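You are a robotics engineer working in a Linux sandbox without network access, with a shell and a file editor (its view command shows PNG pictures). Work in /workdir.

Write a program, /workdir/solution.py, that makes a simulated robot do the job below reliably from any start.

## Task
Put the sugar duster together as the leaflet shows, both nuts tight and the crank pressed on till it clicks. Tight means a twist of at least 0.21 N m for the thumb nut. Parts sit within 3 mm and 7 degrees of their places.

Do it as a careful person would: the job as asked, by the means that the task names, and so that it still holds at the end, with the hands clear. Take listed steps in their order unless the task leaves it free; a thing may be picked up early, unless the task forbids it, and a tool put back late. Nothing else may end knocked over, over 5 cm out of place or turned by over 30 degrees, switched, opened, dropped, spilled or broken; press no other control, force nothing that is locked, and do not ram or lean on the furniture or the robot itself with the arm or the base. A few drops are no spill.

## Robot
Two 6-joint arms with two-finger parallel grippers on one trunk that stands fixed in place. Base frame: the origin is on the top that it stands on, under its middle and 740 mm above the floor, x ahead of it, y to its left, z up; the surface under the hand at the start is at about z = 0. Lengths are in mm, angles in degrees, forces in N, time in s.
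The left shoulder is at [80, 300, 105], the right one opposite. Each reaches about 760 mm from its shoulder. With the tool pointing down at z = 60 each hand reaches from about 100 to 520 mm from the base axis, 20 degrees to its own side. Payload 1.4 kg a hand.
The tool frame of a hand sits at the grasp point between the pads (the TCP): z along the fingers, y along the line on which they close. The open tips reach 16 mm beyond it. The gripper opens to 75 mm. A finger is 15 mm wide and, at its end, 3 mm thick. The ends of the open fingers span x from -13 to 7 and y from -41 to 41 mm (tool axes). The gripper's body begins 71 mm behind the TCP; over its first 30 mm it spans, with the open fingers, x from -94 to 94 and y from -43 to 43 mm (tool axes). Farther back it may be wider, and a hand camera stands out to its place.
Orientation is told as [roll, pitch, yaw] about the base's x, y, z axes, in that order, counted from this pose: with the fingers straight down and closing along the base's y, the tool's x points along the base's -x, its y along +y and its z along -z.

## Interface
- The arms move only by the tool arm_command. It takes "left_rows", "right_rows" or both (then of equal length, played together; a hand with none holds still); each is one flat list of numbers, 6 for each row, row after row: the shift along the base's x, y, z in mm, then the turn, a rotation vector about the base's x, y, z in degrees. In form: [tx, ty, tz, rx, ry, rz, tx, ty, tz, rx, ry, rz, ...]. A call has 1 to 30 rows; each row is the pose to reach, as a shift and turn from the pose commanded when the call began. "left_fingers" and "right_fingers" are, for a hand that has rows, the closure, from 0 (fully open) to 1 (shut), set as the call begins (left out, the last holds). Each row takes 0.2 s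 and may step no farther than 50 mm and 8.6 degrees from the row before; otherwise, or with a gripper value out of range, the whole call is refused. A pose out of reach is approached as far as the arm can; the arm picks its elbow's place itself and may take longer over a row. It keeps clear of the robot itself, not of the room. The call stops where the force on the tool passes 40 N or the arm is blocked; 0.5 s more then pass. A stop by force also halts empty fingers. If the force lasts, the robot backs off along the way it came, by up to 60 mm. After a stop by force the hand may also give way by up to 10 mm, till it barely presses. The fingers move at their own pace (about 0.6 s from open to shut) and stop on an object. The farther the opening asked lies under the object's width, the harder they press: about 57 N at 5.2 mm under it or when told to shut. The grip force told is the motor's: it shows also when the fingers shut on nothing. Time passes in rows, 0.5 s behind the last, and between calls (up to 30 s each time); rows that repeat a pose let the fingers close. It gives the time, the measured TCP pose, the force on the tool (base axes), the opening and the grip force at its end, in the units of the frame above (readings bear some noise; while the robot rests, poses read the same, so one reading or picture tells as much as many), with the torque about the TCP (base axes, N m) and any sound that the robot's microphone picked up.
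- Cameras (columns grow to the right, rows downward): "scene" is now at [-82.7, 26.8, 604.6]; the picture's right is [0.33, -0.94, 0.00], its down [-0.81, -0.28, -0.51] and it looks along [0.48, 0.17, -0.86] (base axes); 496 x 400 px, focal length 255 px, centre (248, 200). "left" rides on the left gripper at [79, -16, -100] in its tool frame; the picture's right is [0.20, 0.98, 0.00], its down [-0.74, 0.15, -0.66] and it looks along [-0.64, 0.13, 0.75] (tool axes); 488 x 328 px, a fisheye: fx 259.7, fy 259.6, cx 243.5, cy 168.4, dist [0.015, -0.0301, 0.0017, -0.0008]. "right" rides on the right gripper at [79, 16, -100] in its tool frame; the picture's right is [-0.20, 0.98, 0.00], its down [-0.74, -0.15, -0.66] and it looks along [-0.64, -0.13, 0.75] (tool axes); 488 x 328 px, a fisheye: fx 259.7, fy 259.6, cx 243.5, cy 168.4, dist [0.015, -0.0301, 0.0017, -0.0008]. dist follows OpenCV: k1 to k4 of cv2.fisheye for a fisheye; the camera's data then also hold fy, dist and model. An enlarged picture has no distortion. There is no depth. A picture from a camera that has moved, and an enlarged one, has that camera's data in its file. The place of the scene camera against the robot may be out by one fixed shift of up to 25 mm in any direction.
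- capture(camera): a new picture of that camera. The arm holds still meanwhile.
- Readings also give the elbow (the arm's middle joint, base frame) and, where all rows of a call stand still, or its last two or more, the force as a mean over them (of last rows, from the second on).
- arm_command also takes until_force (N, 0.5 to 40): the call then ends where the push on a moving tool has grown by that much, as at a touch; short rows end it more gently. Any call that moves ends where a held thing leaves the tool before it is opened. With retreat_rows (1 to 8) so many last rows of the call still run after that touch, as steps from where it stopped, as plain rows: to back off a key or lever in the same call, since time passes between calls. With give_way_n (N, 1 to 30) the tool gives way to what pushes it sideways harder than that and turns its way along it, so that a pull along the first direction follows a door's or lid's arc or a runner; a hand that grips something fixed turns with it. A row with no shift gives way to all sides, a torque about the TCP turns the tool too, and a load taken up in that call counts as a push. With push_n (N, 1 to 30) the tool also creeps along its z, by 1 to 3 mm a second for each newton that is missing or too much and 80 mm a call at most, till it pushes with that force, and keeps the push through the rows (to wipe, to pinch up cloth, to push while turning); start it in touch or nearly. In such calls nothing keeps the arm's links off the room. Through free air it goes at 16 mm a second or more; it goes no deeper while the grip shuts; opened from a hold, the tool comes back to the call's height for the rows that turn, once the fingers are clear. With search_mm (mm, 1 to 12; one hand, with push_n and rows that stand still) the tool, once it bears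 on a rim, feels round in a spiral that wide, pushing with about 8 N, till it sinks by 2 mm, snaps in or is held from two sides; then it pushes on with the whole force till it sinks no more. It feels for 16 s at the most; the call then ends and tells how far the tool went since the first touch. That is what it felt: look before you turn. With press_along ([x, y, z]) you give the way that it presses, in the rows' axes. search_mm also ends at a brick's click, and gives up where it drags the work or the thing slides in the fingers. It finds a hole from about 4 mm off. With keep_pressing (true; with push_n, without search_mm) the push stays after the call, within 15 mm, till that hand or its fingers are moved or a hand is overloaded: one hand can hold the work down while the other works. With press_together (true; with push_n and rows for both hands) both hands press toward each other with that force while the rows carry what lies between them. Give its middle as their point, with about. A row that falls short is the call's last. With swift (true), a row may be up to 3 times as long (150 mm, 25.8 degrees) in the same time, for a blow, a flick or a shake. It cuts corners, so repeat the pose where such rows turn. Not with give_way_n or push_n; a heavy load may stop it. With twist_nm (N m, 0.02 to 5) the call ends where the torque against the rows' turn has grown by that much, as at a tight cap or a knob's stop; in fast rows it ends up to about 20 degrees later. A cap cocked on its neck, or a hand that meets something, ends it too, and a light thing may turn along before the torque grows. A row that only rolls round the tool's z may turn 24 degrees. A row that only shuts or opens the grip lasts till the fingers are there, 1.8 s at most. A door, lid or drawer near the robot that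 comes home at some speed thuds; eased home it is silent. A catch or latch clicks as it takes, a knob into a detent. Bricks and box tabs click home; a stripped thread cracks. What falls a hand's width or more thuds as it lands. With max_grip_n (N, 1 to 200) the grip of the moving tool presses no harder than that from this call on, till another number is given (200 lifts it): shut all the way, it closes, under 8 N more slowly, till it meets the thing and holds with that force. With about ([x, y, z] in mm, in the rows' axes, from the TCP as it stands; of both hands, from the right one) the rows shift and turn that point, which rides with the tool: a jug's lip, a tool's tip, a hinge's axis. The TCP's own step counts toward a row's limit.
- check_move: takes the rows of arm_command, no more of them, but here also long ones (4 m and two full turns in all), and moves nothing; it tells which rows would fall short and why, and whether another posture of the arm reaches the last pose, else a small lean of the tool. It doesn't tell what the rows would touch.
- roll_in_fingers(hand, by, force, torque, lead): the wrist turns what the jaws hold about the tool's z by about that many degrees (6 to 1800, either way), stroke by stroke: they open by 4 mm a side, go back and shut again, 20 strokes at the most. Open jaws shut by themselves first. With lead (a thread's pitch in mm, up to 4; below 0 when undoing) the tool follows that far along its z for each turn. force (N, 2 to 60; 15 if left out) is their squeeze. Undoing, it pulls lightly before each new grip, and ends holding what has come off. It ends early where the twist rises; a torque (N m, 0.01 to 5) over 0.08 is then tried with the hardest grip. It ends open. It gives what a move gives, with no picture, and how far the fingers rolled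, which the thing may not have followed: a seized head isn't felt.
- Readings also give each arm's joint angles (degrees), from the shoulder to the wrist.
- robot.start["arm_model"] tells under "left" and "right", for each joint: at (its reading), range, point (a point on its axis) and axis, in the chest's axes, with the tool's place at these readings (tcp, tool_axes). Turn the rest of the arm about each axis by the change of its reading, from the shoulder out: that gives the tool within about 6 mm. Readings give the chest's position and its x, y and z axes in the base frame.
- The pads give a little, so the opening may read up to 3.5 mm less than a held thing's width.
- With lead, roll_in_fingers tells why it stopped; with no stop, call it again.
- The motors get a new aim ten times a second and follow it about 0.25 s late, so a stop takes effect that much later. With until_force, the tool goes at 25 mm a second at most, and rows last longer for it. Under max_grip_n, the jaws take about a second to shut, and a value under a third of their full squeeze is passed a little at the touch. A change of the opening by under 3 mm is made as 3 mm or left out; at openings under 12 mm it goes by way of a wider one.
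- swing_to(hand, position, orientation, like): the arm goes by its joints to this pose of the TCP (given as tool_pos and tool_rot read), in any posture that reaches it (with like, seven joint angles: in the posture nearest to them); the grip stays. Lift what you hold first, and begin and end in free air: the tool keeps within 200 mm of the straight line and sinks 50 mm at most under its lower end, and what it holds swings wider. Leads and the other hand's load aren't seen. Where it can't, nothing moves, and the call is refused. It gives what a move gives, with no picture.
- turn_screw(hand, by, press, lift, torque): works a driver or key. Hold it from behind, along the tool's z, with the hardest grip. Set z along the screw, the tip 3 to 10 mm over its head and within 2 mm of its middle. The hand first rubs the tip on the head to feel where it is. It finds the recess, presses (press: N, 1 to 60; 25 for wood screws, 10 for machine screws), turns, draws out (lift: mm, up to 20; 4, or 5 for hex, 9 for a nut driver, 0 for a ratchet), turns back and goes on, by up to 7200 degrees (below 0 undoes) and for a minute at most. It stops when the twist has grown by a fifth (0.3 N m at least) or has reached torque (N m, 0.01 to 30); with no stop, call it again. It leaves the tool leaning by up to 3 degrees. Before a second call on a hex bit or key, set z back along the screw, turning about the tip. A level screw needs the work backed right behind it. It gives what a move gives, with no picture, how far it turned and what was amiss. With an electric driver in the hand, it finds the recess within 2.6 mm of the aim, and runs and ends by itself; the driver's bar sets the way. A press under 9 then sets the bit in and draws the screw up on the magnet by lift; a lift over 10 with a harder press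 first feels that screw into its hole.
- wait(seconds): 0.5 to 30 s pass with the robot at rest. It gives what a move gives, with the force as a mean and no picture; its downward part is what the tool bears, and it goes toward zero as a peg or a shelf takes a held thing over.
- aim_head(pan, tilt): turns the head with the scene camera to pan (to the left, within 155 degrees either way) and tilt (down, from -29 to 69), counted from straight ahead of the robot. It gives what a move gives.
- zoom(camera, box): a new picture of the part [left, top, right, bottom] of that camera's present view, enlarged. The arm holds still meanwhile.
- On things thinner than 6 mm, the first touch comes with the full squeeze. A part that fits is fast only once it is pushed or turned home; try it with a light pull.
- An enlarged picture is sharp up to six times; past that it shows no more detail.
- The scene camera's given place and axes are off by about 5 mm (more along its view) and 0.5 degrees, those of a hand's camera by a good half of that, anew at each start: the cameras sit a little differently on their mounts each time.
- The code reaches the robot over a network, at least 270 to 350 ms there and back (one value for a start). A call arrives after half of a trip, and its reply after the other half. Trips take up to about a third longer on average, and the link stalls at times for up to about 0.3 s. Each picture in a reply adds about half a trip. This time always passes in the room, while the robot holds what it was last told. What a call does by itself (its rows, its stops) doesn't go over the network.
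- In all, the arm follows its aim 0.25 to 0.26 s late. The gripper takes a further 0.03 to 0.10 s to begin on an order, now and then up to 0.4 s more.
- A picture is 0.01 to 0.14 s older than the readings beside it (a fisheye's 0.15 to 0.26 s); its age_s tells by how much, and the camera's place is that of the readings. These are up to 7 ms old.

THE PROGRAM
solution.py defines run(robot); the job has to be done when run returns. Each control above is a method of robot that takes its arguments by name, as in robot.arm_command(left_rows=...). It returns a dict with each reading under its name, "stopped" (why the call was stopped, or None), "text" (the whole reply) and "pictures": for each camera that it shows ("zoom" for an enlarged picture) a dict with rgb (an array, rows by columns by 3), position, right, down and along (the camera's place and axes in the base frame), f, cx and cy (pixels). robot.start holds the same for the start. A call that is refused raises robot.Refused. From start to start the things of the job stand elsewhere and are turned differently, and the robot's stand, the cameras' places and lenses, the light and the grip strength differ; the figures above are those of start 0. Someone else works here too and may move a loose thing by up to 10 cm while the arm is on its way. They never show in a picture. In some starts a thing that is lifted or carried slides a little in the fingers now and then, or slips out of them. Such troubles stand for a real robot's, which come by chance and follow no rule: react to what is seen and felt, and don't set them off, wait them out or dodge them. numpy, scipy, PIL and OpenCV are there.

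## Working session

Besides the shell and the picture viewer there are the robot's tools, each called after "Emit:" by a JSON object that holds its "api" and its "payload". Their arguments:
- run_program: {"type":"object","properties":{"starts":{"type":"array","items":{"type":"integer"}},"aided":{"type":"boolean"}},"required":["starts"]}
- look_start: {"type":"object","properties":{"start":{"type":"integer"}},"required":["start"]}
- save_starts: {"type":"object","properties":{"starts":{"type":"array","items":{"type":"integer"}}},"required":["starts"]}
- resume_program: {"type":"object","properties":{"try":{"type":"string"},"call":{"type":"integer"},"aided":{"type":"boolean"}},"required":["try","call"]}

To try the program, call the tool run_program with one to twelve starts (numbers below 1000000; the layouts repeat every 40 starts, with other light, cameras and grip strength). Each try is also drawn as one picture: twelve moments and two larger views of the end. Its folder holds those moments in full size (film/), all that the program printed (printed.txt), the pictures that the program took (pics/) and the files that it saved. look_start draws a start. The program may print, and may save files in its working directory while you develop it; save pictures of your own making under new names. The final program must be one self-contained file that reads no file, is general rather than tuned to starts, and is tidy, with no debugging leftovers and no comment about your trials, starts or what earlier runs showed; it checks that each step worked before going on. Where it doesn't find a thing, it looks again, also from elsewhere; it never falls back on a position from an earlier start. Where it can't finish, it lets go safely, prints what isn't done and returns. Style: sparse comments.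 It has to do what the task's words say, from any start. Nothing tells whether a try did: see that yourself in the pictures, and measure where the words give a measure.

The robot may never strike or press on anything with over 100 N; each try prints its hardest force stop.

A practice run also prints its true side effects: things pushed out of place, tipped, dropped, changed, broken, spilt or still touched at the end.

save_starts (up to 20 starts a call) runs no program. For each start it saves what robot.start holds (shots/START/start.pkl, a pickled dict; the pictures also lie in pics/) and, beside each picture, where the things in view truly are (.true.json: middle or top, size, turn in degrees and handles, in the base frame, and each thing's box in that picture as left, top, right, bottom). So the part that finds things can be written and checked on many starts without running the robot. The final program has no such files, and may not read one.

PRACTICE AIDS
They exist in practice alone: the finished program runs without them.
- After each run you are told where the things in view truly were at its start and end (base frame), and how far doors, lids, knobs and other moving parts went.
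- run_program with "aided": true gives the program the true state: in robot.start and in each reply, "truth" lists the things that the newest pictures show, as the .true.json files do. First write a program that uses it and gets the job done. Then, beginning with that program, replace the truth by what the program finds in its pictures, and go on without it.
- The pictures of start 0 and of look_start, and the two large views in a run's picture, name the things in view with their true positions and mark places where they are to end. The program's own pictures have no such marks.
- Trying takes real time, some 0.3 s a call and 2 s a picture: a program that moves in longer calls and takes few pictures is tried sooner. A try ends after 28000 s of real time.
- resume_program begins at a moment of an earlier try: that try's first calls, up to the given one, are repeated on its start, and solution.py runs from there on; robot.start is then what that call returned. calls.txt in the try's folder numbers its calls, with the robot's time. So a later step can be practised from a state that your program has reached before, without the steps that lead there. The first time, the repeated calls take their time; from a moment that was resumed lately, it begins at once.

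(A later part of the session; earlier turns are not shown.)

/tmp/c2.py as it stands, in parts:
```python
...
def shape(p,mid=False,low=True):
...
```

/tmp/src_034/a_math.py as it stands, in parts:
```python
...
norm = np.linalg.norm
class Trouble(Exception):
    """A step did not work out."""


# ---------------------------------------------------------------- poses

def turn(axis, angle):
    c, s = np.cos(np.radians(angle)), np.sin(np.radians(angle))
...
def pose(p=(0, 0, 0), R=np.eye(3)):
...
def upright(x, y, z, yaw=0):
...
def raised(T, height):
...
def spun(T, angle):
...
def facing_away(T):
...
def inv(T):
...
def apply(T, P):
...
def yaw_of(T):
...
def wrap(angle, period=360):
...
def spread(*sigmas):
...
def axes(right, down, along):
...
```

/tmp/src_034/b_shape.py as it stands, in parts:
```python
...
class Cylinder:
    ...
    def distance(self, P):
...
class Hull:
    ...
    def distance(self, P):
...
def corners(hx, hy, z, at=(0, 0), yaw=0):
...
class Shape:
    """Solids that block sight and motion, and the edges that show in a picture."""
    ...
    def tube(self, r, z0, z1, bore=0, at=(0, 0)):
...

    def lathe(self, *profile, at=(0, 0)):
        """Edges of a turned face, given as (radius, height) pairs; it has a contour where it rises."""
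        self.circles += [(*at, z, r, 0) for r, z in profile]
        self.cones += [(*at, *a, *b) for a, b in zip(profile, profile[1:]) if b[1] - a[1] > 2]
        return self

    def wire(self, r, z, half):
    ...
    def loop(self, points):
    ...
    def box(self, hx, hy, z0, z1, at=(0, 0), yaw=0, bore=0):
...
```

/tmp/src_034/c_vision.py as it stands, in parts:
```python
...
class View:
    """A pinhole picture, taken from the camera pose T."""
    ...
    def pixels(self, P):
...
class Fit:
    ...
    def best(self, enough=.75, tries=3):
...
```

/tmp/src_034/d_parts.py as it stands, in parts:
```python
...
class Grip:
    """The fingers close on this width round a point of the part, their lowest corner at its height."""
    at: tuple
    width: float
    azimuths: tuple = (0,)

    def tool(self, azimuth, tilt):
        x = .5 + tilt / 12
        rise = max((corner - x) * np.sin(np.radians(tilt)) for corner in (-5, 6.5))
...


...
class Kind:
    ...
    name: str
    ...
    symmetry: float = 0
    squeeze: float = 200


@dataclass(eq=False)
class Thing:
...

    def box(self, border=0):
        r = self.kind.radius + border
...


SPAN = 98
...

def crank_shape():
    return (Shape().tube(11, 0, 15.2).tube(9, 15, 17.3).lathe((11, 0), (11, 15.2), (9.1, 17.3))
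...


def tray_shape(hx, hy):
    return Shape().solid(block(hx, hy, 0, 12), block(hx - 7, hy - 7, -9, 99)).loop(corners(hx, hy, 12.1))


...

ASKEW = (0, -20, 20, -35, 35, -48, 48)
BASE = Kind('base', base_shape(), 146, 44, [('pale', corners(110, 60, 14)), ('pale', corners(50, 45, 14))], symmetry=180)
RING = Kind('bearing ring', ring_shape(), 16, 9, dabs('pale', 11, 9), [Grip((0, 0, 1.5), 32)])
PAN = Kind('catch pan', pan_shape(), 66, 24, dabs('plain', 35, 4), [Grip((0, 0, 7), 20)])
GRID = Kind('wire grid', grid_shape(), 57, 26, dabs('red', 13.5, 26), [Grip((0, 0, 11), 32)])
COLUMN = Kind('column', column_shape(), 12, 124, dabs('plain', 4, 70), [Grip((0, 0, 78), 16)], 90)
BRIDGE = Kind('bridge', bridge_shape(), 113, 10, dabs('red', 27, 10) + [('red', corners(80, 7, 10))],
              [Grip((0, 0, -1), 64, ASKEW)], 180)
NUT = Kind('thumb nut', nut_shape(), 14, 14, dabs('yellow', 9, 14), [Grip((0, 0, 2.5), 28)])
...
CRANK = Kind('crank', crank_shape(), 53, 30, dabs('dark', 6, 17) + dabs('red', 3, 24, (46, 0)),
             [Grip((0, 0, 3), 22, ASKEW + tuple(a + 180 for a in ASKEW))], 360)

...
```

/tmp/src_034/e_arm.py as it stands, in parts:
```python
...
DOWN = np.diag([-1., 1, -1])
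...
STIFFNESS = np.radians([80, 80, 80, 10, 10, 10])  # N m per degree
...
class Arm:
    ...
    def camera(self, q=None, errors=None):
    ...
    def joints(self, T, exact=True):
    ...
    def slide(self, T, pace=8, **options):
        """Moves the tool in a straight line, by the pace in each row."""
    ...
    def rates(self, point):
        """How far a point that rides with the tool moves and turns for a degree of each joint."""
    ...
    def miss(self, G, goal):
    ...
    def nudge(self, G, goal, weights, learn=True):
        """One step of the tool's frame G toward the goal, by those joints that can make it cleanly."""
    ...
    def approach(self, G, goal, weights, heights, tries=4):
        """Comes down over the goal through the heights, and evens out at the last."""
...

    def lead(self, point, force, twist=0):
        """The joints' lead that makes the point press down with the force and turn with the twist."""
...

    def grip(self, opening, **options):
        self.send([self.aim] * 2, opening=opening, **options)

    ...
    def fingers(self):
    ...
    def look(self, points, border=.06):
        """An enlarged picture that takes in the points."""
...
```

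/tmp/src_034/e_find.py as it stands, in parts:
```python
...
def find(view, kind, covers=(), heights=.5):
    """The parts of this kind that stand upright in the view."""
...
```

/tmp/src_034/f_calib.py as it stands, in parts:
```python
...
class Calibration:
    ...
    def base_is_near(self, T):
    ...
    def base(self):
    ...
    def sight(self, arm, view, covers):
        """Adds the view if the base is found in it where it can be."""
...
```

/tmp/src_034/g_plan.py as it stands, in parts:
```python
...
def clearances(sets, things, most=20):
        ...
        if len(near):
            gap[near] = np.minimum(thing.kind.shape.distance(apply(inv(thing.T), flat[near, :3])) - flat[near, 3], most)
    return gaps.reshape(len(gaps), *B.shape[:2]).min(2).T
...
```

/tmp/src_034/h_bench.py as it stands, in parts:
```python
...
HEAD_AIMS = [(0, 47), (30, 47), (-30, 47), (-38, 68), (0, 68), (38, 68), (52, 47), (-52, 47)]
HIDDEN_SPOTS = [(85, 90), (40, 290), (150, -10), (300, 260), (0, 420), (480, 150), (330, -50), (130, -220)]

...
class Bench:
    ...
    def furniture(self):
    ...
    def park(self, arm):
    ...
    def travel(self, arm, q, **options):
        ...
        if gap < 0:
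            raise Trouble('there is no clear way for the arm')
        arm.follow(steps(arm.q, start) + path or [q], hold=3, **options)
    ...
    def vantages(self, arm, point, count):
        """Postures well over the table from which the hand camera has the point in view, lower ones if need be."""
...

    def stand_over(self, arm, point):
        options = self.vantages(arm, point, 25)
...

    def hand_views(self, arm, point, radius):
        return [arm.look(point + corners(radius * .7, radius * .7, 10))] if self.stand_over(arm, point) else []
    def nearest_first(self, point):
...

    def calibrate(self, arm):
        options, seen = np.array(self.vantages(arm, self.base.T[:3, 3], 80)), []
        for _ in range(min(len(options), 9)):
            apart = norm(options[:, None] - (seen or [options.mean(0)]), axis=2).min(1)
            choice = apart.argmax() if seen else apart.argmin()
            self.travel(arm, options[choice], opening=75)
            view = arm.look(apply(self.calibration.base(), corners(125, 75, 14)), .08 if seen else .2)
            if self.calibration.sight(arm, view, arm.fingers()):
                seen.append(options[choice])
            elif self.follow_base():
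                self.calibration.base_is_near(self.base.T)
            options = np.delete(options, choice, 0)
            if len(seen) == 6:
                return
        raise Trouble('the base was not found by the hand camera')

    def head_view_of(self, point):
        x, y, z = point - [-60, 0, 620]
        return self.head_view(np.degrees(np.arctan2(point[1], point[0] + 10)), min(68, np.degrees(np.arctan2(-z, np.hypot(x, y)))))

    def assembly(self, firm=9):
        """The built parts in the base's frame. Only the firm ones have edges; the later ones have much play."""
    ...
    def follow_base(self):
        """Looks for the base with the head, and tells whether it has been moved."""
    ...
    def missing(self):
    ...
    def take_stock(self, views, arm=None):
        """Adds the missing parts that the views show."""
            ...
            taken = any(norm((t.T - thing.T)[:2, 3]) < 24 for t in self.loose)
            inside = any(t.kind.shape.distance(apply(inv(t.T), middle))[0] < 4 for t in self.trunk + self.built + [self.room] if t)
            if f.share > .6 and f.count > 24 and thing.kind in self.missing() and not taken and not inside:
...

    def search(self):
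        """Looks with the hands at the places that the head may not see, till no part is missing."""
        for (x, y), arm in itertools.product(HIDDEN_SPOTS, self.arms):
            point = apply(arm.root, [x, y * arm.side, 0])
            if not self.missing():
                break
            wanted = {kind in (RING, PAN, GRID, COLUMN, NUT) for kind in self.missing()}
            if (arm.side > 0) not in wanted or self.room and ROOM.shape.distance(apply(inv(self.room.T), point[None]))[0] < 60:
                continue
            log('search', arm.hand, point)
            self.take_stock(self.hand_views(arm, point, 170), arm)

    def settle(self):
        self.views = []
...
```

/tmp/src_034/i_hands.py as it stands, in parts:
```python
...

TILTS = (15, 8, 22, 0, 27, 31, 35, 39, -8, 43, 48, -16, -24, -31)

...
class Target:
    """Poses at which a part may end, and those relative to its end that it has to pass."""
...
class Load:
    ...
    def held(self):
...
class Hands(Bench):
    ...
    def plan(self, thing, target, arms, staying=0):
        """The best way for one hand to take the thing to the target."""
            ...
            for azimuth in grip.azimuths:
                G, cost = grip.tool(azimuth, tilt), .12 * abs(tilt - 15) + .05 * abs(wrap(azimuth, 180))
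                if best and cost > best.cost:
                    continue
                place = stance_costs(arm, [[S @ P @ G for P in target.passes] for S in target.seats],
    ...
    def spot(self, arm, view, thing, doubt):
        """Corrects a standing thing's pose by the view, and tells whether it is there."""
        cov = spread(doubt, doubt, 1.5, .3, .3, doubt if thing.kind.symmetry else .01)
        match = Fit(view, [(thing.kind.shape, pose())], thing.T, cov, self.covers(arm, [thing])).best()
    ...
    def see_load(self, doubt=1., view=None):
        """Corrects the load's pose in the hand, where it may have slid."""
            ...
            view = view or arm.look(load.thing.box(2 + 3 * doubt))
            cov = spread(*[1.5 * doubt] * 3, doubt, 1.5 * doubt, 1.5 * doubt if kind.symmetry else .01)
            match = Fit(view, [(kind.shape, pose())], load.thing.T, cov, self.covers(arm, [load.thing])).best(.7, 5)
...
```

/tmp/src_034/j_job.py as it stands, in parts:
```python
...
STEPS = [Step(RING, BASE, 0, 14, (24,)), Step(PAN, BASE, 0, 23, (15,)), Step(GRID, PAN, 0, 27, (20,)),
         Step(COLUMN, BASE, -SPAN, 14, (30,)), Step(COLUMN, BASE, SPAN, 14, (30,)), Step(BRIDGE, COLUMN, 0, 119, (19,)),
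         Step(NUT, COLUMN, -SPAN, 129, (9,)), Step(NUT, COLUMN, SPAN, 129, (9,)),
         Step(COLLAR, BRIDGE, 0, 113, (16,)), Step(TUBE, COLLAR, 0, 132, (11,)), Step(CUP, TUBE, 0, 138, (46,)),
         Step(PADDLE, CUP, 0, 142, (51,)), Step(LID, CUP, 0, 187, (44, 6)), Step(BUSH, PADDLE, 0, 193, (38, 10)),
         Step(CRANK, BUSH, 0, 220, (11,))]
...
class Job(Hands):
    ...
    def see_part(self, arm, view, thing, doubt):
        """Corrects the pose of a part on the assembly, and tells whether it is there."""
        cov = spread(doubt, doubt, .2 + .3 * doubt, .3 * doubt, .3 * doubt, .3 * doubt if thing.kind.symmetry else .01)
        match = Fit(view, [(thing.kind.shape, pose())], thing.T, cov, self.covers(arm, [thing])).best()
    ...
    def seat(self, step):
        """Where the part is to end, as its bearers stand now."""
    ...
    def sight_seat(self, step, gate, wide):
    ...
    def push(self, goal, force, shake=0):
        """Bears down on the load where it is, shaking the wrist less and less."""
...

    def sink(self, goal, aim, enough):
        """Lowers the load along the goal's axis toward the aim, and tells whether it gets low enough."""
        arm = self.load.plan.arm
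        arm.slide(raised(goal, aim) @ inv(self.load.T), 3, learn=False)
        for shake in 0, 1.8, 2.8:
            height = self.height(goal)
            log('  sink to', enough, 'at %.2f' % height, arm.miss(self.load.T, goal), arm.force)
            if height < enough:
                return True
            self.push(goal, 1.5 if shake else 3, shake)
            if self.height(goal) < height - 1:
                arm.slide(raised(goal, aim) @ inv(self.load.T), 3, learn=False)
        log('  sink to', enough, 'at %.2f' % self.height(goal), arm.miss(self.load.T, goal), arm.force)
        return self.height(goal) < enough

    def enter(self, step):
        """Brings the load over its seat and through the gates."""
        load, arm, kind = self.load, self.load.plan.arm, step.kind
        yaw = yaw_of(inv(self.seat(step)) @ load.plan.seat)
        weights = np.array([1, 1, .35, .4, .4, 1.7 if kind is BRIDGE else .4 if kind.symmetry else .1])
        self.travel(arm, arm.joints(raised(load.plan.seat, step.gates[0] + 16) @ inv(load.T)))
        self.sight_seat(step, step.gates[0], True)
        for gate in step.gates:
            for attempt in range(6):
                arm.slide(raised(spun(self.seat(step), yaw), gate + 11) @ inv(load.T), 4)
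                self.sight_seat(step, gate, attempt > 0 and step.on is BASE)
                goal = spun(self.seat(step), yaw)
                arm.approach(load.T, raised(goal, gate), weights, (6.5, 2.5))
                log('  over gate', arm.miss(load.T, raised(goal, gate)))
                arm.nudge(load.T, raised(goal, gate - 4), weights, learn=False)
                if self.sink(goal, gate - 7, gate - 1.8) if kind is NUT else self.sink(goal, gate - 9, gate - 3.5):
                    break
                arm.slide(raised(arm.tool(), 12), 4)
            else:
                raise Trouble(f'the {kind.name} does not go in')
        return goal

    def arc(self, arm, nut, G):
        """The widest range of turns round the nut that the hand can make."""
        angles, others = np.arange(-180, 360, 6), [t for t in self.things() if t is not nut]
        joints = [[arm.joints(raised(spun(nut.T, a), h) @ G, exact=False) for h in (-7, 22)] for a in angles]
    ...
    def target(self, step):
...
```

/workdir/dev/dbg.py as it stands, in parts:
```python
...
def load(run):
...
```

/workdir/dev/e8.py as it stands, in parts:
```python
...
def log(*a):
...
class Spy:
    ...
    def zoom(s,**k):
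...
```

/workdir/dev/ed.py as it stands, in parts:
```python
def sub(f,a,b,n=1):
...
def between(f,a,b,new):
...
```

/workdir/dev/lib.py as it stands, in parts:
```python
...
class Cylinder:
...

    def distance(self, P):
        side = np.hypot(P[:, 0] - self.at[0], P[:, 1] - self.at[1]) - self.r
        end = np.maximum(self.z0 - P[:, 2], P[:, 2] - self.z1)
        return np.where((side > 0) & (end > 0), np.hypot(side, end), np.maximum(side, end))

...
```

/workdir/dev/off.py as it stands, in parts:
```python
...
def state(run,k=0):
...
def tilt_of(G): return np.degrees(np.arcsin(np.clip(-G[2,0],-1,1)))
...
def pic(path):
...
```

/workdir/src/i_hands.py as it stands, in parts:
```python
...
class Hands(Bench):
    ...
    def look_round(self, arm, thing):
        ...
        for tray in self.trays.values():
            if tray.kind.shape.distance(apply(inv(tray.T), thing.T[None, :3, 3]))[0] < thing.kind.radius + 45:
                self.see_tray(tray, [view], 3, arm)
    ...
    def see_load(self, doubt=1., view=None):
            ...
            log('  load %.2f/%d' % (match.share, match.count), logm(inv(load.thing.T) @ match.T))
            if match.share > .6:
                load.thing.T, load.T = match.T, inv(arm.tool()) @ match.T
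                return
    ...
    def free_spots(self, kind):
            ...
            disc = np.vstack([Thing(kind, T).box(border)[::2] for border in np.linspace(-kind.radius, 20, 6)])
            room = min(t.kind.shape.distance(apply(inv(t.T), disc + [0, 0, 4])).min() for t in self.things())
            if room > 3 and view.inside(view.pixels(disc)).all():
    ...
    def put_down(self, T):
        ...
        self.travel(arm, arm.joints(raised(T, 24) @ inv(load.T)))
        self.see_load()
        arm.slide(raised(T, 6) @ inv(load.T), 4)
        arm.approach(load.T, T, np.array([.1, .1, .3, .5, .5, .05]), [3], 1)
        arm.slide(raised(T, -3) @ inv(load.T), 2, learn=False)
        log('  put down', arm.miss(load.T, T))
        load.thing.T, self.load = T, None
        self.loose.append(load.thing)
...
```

```bash
cd /workdir && cat > /tmp/e1.py <<'EOF'
exec(open('/workdir/dev/ed.py').read())
sub('b_shape.py','''    def lathe(self, *profile, at=(0, 0)):
        """Edges of a turned face, given as (radius, height) pairs; it has a contour where it rises."""
        self.circles += [(*at, z, r, 0) for r, z in profile]
        self.cones += [(*at, *a, *b) for a, b in zip(profile, profile[1:]) if b[1] - a[1] > 2]
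        return self
''','''    def lathe(self, *profile, at=(0, 0), smooth=False):
        """Edges of a turned face, given as (radius, height) pairs; it has a contour where it rises."""
        self.circles += [(*at, z, r, 0) for r, z in (profile[::len(profile) - 1] if smooth else profile)]
        self.cones += [(*at, *a, *b) for a, b in zip(profile, profile[1:]) if b[1] - a[1] > 2]
        return self
''')
between('d_parts.py','def crank_shape','def tray_shape','''def crank_shape(knob=(45.8, 0)):
    return (Shape().tube(11, 0, 15.2).tube(9, 15, 17.1).lathe((11, 0), (11, 15.2), (9.1, 17.1))
            .box(21.6, 5.75, 0, 7.5, (30.6, 0)).loop(corners(21.6, 5.75, 0, (30.6, 0)))
            .tube(5.9, 7.5, 30, at=knob).tube(7.5, 22, 26, at=knob).lathe((6, 7.5), (8, 25.5), (6, 30), at=knob, smooth=True))


''')
sub('d_parts.py','''    azimuths: tuple = (0,)
''','''    azimuths: tuple = (0,)
    price: float = 0
''')
sub('d_parts.py','''    squeeze: float = 200
''','''    squeeze: float = 200
    swivel: float = 0  # how far it may have turned unseen
''')
sub('d_parts.py','''ASKEW = (0, -20, 20, -35, 35, -48, 48)
''','''def askew(*angles, ends=(0,)):
    return tuple({end + side * a for end in ends for a in angles for side in (-1, 1)})


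''')
sub('d_parts.py','''              [Grip((0, 0, -1), 64, ASKEW)], 180)''','''              [Grip((0, 0, -1), 64, askew(0, 20, 33, 43)), Grip((0, 0, 2), 64, askew(0, 20, 33, 43), 4),
               Grip((-52, 0, 2), 26, (0,), 16)], 180)''')
sub('d_parts.py','''             [Grip((0, 0, 3), 22, ASKEW + tuple(a + 180 for a in ASKEW))], 360)''','''             [Grip((0, 0, 3), 22, askew(0, 14, ends=(0, 180))), Grip((0, 0, 9), 22, askew(28, 40, ends=(0, 180)), 2),
              Grip((0, 0, 9.5), 22, askew(55, 75, ends=(0, 180)), 9)], 360, swivel=9)''')
sub('i_hands.py','39, -8, 43, 48,','39, -8, 43, 45.5, 48,')
sub('i_hands.py','''                G, cost = grip.tool(azimuth, tilt), .12 * abs(tilt - 15) + .05 * abs(wrap(azimuth, 180))
                if best and cost > best.cost:
''','''                G, cost = grip.tool(azimuth, tilt), grip.price + .12 * abs(tilt - 15) + .05 * abs(wrap(azimuth, 180))
                if best and cost > best.cost or tilt < 8 and azimuth % 180:
''')
sub('i_hands.py','cov = spread(doubt, doubt, 1.5, .3, .3, doubt if thing.kind.symmetry else .01)','cov = spread(doubt, doubt, 1.5, .3, .3, thing.kind.yaw_doubt(doubt))')
sub('i_hands.py','1.5 * doubt, 1.5 * doubt if kind.symmetry else .01)','1.5 * doubt, kind.yaw_doubt(1.5 * doubt))')
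sub('j_job.py','.3 * doubt, .3 * doubt if thing.kind.symmetry else .01)','.3 * doubt, thing.kind.yaw_doubt(.3 * doubt))')
sub('d_parts.py','''    swivel: float = 0  # how far it may have turned unseen
''','''    swivel: float = 0  # how far it may have turned unseen

    def yaw_doubt(self, doubt):
        return max(doubt, self.swivel) if self.symmetry else .01
''')
EOF
python3 /tmp/e1.py && ./build.sh dev/drv.py dev/e8.py && cat > /tmp/p1.py <<'EOF'
exec(open('/workdir/dev/off.py').read())
def desc(p): return p and '%s t%.1f o%.0f c%.1f at %s az %.0f'%(p.arm.hand[0],tilt_of(p.tool),p.opening,p.cost,p.grip.at,yaw_of(p.tool@pose(R=DOWN)))
for run in ['034_start%d'%s for s in(0,3,5,6,7,9,10,12,13,14,15)]+['032_start%d'%s for s in (1,2,4,8)]:
    try: job=state(run,0)
    except Exception as e: print(run,e); continue
    out=[]
    for i,step in enumerate(STEPS):
        th=min((t for t in job.loose if t.kind is step.kind),key=lambda t:norm((t.T-job.seat(step))[:3,3]),default=None)
        if step.kind in(BRIDGE,CRANK):
            t0=time.process_time(); out.append('%s %s (%.0fs)'%(step.kind.name,desc(job.plan(th,job.target(step),job.arms)),time.process_time()-t0))
        if th: job.loose.remove(th)
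        job.built.append(Thing(step.kind,job.seat(step)))
    print(run,' | '.join(out),flush=True)
EOF
timeout 570 python3 /tmp/p1.py
```

```text
034_start0 bridge r t39.0 o75 c11.4 at (0, 0, -1) az -43 (2s) | crank l t35.0 o40 c7.1 at (0, 0, 9) az 40 (0s)
034_start3 bridge r t43.0 o75 c9.0 at (0, 0, -1) az -43 (2s) | crank l t39.0 o40 c5.1 at (0, 0, 3) az 14 (0s)
034_start5 bridge r t45.5 o75 c15.6 at (0, 0, -1) az 43 (1s) | crank r t35.0 o40 c14.9 at (0, 0, 9.5) az -125 (1s)
034_start6 bridge r t39.0 o75 c18.1 at (0, 0, -1) az -43 (1s) | crank r t45.5 o40 c7.1 at (0, 0, 3) az 166 (0s)
034_start7 bridge l t43.0 o75 c8.2 at (0, 0, -1) az 43 (1s) | crank l t35.0 o40 c4.8 at (0, 0, 3) az 180 (0s)
034_start9 bridge r t43.0 o75 c12.0 at (0, 0, -1) az 43 (2s) | crank l t31.0 o40 c7.4 at (0, 0, 9) az 140 (1s)
034_start10 bridge r t43.0 o75 c8.6 at (0, 0, -1) az -43 (2s) | crank r t43.0 o40 c6.3 at (0, 0, 3) az 180 (1s)
034_start12 bridge r t43.0 o75 c9.4 at (0, 0, -1) az 43 (1s) | crank r t35.0 o40 c5.4 at (0, 0, 3) az 14 (0s)
034_start13 bridge r t39.0 o75 c8.5 at (0, 0, -1) az -43 (2s) | crank l t39.0 o40 c8.6 at (0, 0, 9) az -140 (1s)
034_start14 bridge r t39.0 o75 c8.4 at (0, 0, -1) az -43 (2s) | crank l t43.0 o40 c5.5 at (0, 0, 3) az 0 (0s)
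034_start15 bridge r t43.0 o75 c11.0 at (0, 0, -1) az 43 (2s) | crank r t31.0 o40 c4.7 at (0, 0, 3) az 14 (0s)
032_start1 bridge r t43.0 o75 c8.0 at (0, 0, -1) az -43 (1s) | crank r t43.0 o40 c6.7 at (0, 0, 3) az -14 (0s)
032_start2 bridge r t39.0 o75 c8.7 at (0, 0, -1) az -43 (2s) | crank l t43.0 o40 c10.1 at (0, 0, 9) az 40 (0s)
032_start4 bridge r t43.0 o75 c7.5 at (0, 0, -1) az 43 (2s) | crank r t35.0 o40 c4.7 at (0, 0, 3) az 14 (1s)
032_start8 bridge l t48.0 o75 c6.8 at (0, 0, -1) az 43 (1s) | crank l t39.0 o40 c5.7 at (0, 0, 3) az -166 (0s)
```

```bash
cd /workdir && cat > /tmp/p2.py <<'EOF'
exec(open('/workdir/dev/off.py').read())
def desc(p): return p and '%s t%.1f o%.0f c%.1f at %s az %.0f'%(p.arm.hand[0],tilt_of(p.tool),p.opening,p.cost,p.grip.at,yaw_of(p.tool@pose(R=DOWN)))
import json
for s in range(20):
    d=json.load(open('/workdir/shots/%d/pics/000_scene.true.json'%s)); d=d if isinstance(d,list) else d.get('things',d)
    for t in d:
        if t['name']=='hopper bridge':
            v=np.array(t['centre'][:2])-[60,-300]; print(s,t['centre'][:2],'r %.0f'%norm(v),'bar vs radial %.0f'%wrap(t['yaw']-np.degrees(np.arctan2(v[1],v[0])),180),end=' | ')
print()
for run in ['034_start5','034_start6']:
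  for d in(0,15,30,50):
    job=state(run,0); b=[t for t in job.loose if t.kind is BRIDGE][0]
    for step in STEPS[:5]:
        th=min((t for t in job.loose if t.kind is step.kind),key=lambda t:norm((t.T-job.seat(step))[:3,3])); job.loose.remove(th); job.built.append(Thing(step.kind,job.seat(step)))
    v=(b.T-job.arms[1].root)[:3,3]*[1,1,0]; S=pose(d*v/norm(v))
    for t in job.loose+job.furniture(): t.T=S@t.T
    rest=Target([upright(300,-150,0,a) for a in range(0,360,30)],[pose(),pose((0,0,24))])
    print(run,d,desc(job.plan(b,job.target(STEPS[5]),job.arms)),'| relay',desc(job.plan(b,rest,job.arms)))
EOF
timeout 570 python3 /tmp/p2.py
```

```text
0 [488.0, -110.0] r 468 bar vs radial 66 | 1 [488.0, -210.0] r 437 bar vs radial 78 | 2 [488.0, -110.0] r 468 bar vs radial 66 | 3 [488.0, -210.0] r 437 bar vs radial 78 | 4 [488.0, -310.0] r 428 bar vs radial -89 | 5 [706.0, -228.0] r 650 bar vs radial -51 | 6 [488.0, -510.0] r 477 bar vs radial -64 | 7 [488.0, -110.0] r 468 bar vs radial 66 | 8 [488.0, -210.0] r 437 bar vs radial 78 | 9 [488.0, -110.0] r 468 bar vs radial 66 | 10 [488.0, -210.0] r 437 bar vs radial 78 | 11 [488.0, -110.0] r 468 bar vs radial 66 | 12 [488.0, -510.0] r 477 bar vs radial -64 | 13 [438.0, -160.0] r 403 bar vs radial 70 | 14 [488.0, -210.0] r 437 bar vs radial 78 | 15 [438.0, -560.0] r 459 bar vs radial -55 | 16 [488.0, -110.0] r 468 bar vs radial 66 | 17 [488.0, -510.0] r 477 bar vs radial -64 | 18 [488.0, -110.0] r 468 bar vs radial 66 | 19 [488.0, -210.0] r 437 bar vs radial 78 | 
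034_start5 0 r t45.5 o75 c15.6 at (0, 0, -1) az 43 | relay None
034_start5 15 r t48.0 o75 c25.6 at (0, 0, 2) az 43 | relay None
034_start5 30 None | relay None
034_start5 50 None | relay None
034_start6 0 r t39.0 o75 c18.1 at (0, 0, -1) az -43 | relay r t43.0 o75 c31.2 at (0, 0, 2) az -43
034_start6 15 r t43.0 o75 c18.5 at (0, 0, -1) az -43 | relay r t43.0 o75 c31.4 at (0, 0, 2) az -43
034_start6 30 r t48.0 o75 c21.7 at (0, 0, -1) az -43 | relay r t39.0 o75 c32.7 at (0, 0, 2) az 43
034_start6 50 None | relay r t39.0 o75 c32.7 at (0, 0, 2) az 43
```

```bash
cd /workdir && cat > /tmp/e2.py <<'EOF'
exec(open('/workdir/dev/ed.py').read())
sub('d_parts.py',''', Grip((0, 0, 2), 64, askew(0, 20, 33, 43), 4),
               Grip((-52, 0, 2), 26, (0,), 16)], 180)''',''', Grip((0, 0, 2), 64, askew(0, 20, 33, 43), 4)], 180)''')
sub('a_math.py','''    """A step did not work out."""
''','''    """A step did not work out."""


class Blocked(Trouble):
    """The arm has no clear way to a posture."""
''')
sub('h_bench.py',"raise Trouble('there is no clear way for the arm')","raise Blocked('there is no clear way for the arm')")
between('h_bench.py','    def stand_over','    def hand_views','''    def visit(self, arm, options):
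        """Goes to the first of the postures that has a clear way, and gives its number."""
        for i, q in enumerate(options[:6]):
            try:
                self.travel(arm, q, opening=75)
                return i
            except Blocked:
                self.park(arm)

    def stand_over(self, arm, point):
        def cost(q):
            return norm(q - arm.q) / 200 + arm.camera(q)[2, 2] + norm(arm.camera(q)[:2, 3] - point[:2]) / 150
        return self.visit(arm, sorted(self.vantages(arm, point, 25), key=cost)) is not None

''')
between('h_bench.py','    def calibrate','    def head_view_of','''    def calibrate(self, arm):
        """Sights the base from six postures that differ as much as they can."""
        options, seen = self.vantages(arm, self.base.T[:3, 3], 80), []
        for _ in range(min(len(options), 12)):
            middle = np.mean(options, axis=0)
            options.sort(key=lambda q: -norm(q - seen, axis=1).min() if seen else norm(q - middle))
            choice = self.visit(arm, options)
            if choice is None:
                break
            q = options.pop(choice)
            view = arm.look(apply(self.calibration.base(), corners(125, 75, 14)), .08 if seen else .2)
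            if self.calibration.sight(arm, view, arm.fingers()):
                seen.append(q)
            elif self.follow_base():
                self.calibration.base_is_near(self.base.T)
            if len(seen) == 6:
                break
        if len(seen) < 4:
            raise Trouble('the base was not found by the hand camera')

''')
between('h_bench.py','    def search(self)','    def settle','''    def search(self):
        """Looks with the hands at the trays and at the places that the head may not see, till no part is missing."""
        spots = [(self.nearest_first(tray.T[:3, 3])[0], apply(tray.T, [x, y, 0]))
                 for x, y in TRAY_SPOTS for tray in self.trays.values()]
        spots += [(arm, apply(arm.root, [x, y * arm.side, 0])) for x, y in HIDDEN_SPOTS for arm in self.arms]
        for arm, point in spots:
            wanted = {kind in (RING, PAN, GRID, COLUMN, NUT) for kind in self.missing()}
            if (arm.side > 0) in wanted and not (self.room and self.room.distance(point[None])[0] < 60):
                log('search', arm.hand, point)
                self.take_stock(self.hand_views(arm, point, 170), arm)

''')
sub('d_parts.py','''    def box(self, border=0):''','''    def distance(self, P):
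        return self.kind.shape.distance(apply(inv(self.T), P))

    def box(self, border=0):''')
sub('g_plan.py','thing.kind.shape.distance(apply(inv(thing.T), flat[near, :3]))','thing.distance(flat[near, :3])')
sub('h_bench.py','t.kind.shape.distance(apply(inv(t.T), middle))[0]','t.distance(middle)[0]')
sub('i_hands.py','tray.kind.shape.distance(apply(inv(tray.T), thing.T[None, :3, 3]))[0]','tray.distance(thing.T[None, :3, 3])[0]')
sub('i_hands.py','t.kind.shape.distance(apply(inv(t.T), disc + [0, 0, 4])).min()','t.distance(disc + [0, 0, 4]).min()')
sub('h_bench.py','HIDDEN_SPOTS = ','TRAY_SPOTS = [(40, 0), (-50, 60)]\nHIDDEN_SPOTS = ')
between('e_arm.py','    def lead(','    def grip(','''    def lead(self, point, force, way=(0, 0, -1)):
        """The joints' lead that makes the point press that way with the force."""
        return force * np.degrees(way @ self.rates(point)[:3]) / 1000 / STIFFNESS

''')
between('j_job.py','    def sink(','    def arc(','''    def sink(self, goal, aim, enough):
        """Lowers the load along the goal's axis toward the aim, stage by stage, and tells whether it gets low enough."""
        arm, shakes = self.load.plan.arm, [0, 1.8, 2.8]
        while True:
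            height = self.height(goal)
            stage = aim if height - aim < 13 else height - 10
            arm.slide(raised(goal, stage) @ inv(self.load.T), 3, learn=False)
            while self.height(goal) > (enough if stage == aim else height - 4):
                log('  sink to', enough, 'at %.2f' % self.height(goal), arm.miss(self.load.T, goal), arm.force)
                if not shakes:
                    return False
                stuck, shake = self.height(goal), shakes.pop(0)
                self.push(goal, 1.5 if shake else 3, shake)
                if self.height(goal) < stuck - 1:
                    break
            else:
                if stage == aim:
                    log('  sunk to', enough, arm.miss(self.load.T, goal), arm.force)
                    return True

    def enter(self, step):
        """Brings the load over its seat and through the gates."""
        load, arm, kind = self.load, self.load.plan.arm, step.kind
        yaw = yaw_of(inv(self.seat(step)) @ load.plan.seat)
        weights = np.array([1, 1, .35, .4, .4, 1.7 if kind is BRIDGE else .4 if kind.symmetry else .1])
        self.travel(arm, arm.joints(raised(load.plan.seat, step.gates[0] + 16) @ inv(load.T)))
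        self.sight_seat(step, step.gates[0], True)
        for gate, lower in itertools.zip_longest(step.gates, step.gates[1:]):
            depths = (lower + 9, lower + 14) if lower else (gate - 7, gate - 1.8) if kind is NUT else (gate - 9, gate - 3.5)
            for attempt in range(6):
                arm.slide(raised(spun(self.seat(step), yaw), gate + 11) @ inv(load.T), 4)
                self.sight_seat(step, gate, attempt > 0 and step.on is BASE)
                goal = spun(self.seat(step), yaw)
                arm.approach(load.T, raised(goal, gate), weights, (6.5, 2.5))
                log('  over gate', arm.miss(load.T, raised(goal, gate)))
                arm.nudge(load.T, raised(goal, gate - 4), weights, learn=False)
                if self.sink(goal, *depths):
                    break
                arm.slide(raised(goal, self.height(goal) + 12) @ inv(load.T), 4)
            else:
                raise Trouble(f'the {kind.name} does not go in')
        return goal

''')
sub('i_hands.py','            if match.share > .6:\n                load.thing.T','            if match.share > .55:\n                load.thing.T')
sub('i_hands.py','''        self.see_load()
        arm.slide(raised(T, 6)''','''        try:
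            self.see_load()
        except Trouble:
            if not load.held():
                raise
        arm.slide(raised(T, 6)''')
EOF
python3 /tmp/e2.py && ./build.sh dev/drv.py dev/e8.py; grep -n "lead(" src/*.py
```

```text
src/e_arm.py:194:    def lead(self, point, force, way=(0, 0, -1)):
src/j_job.py:87:        aim += arm.lead(goal[:3, 3], force)
src/j_job.py:146:        path = [arm.joints(spun(T, a) @ G) + arm.lead(T[:3, 3], force) for a in np.linspace(start, end, n + 1)[1:]]
```

```bash
cd /workdir && python3 - <<'EOF'
import json,numpy as np,cv2
from PIL import Image
ims=[]
for s in range(20):
    d=json.load(open('shots/%d/pics/000_scene.true.json'%s)); d=d if isinstance(d,list) else d.get('things',d)
    b=[t for t in d if t['name']=='duster base'][0]['box']; im=np.array(Image.open('shots/%d/pics/000_scene.png'%s).convert('RGB'))
    cx,cy=(b[0]+b[2])//2,(b[1]+b[3])//2-18; im=cv2.copyMakeBorder(im,80,80,80,80,0)[cy+80-60:cy+80+60,cx+80-64:cx+80+64]
    im=cv2.resize(im,None,fx=2,fy=2,interpolation=cv2.INTER_CUBIC); cv2.putText(im,str(s),(4,20),0,.7,(255,255,0),2); ims.append(im)
Image.fromarray(np.vstack([np.hstack(ims[i:i+5]) for i in range(0,20,5)])).save('m1.png')
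EOF
```

```text
(no output)
```

View /workdir/m1.png

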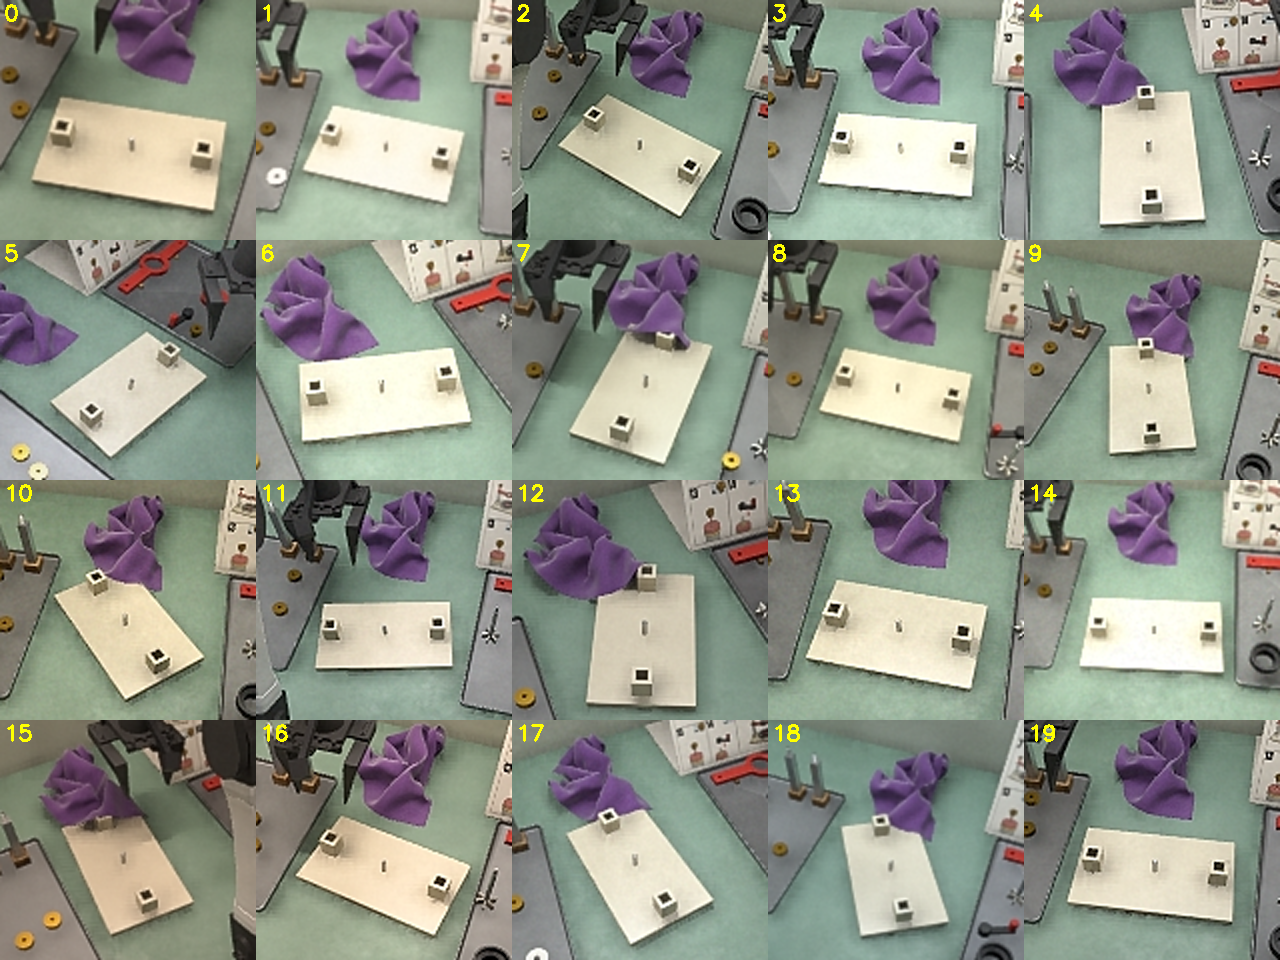

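```bash
cd /workdir && cat > /tmp/n4.py <<'EOF'
exec(open('/workdir/dev/off.py').read())
def tints(view,P):
    r,g,b=np.log(view.image+8).transpose(2,0,1); u=view.pixels(P).astype(np.float32)
    return np.c_[[cv2.remap(c,u[:,:1],u[:,1:],cv2.INTER_LINEAR)[:,0] for c in(r-g,b-g)]].T
ims=[]
for run in ['034_start%d'%s for s in(7,15,12,9,10,6,3,0)]+['032_start4','014_start18']:
    best=None
    for p in sorted(glob.glob('/workdir/runs/%s/pics/*zoom.png'%run))[:8]:
        d=pic(p); v=View(d,pose(d['position'],axes(d['right'],d['down'],d['along'])))
        if d['rgb'].shape[0]!=400: continue
        for f in find(v,BASE,heights=12):
            if not best or f.share*f.count>best.share*best.count: best=f
    v,T=best.view,best.thing.T; T=facing_away(T); out=[]
    plate=np.median(tints(v,apply(T,np.c_[np.mgrid[-110:111:10,-65:66:10].reshape(2,-1).T,np.full(23*14,14)])),axis=0)
    for x in(-SPAN,SPAN):
        for h in(11,12):
            g=np.mgrid[-h:h+.1,-h:h+.1].reshape(2,-1).T; e=norm(tints(v,apply(T,np.c_[g+[x,0],np.full(len(g),44)]))-plate,axis=1)
            out.append('%.3f/%.3f max %.2f'%(np.mean(e>.2),np.mean(e>.3),e.max()))
        out.append('|')
    print(run,'%.2f/%d'%(best.share,best.count),*out)
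    u=v.pixels(apply(T,[[SPAN,0,44]]))[0].astype(int); im=cv2.copyMakeBorder(v.rgb,40,40,40,40,0)[u[1]+10:u[1]+70,u[0]+10:u[0]+70]; ims.append(cv2.resize(im,None,fx=4,fy=4,interpolation=cv2.INTER_CUBIC))
Image.fromarray(np.vstack([np.hstack(ims[:5]),np.hstack(ims[5:])])).save('/workdir/m1.png')
EOF
timeout 570 python3 /tmp/n4.py
```

```text
034_start7 0.84/262 0.000/0.000 max 0.19 0.000/0.000 max 0.19 | 0.713/0.677 max 0.60 0.693/0.658 max 0.60 |
034_start15 0.80/229 0.030/0.000 max 0.27 0.026/0.000 max 0.27 | 0.921/0.883 max 0.70 0.891/0.851 max 0.70 |
034_start12 0.85/278 0.000/0.000 max 0.19 0.000/0.000 max 0.19 | 0.060/0.038 max 0.48 0.085/0.056 max 0.50 |
034_start9 0.91/217 0.028/0.000 max 0.25 0.024/0.000 max 0.25 | 0.000/0.000 max 0.19 0.000/0.000 max 0.19 |
034_start10 0.86/236 0.091/0.000 max 0.27 0.077/0.000 max 0.27 | 0.023/0.000 max 0.24 0.019/0.000 max 0.24 |
034_start6 0.94/272 0.000/0.000 max 0.19 0.000/0.000 max 0.19 | 0.000/0.000 max 0.19 0.000/0.000 max 0.19 |
034_start3 0.95/237 0.006/0.000 max 0.21 0.005/0.000 max 0.21 | 0.000/0.000 max 0.19 0.000/0.000 max 0.19 |
034_start0 0.92/283 0.004/0.000 max 0.21 0.003/0.000 max 0.21 | 0.004/0.000 max 0.21 0.003/0.000 max 0.21 |
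032_start4 0.90/266 0.000/0.000 max 0.19 0.000/0.000 max 0.19 | 0.000/0.000 max 0.17 0.000/0.000 max 0.17 |Traceback (most recent call last):
  File "/tmp/n4.py", line 13, in <module>
    v,T=best.view,best.thing.T; T=facing_away(T); out=[]
        ^^^^^^^^^
AttributeError: 'NoneType' object has no attribute 'view'
```

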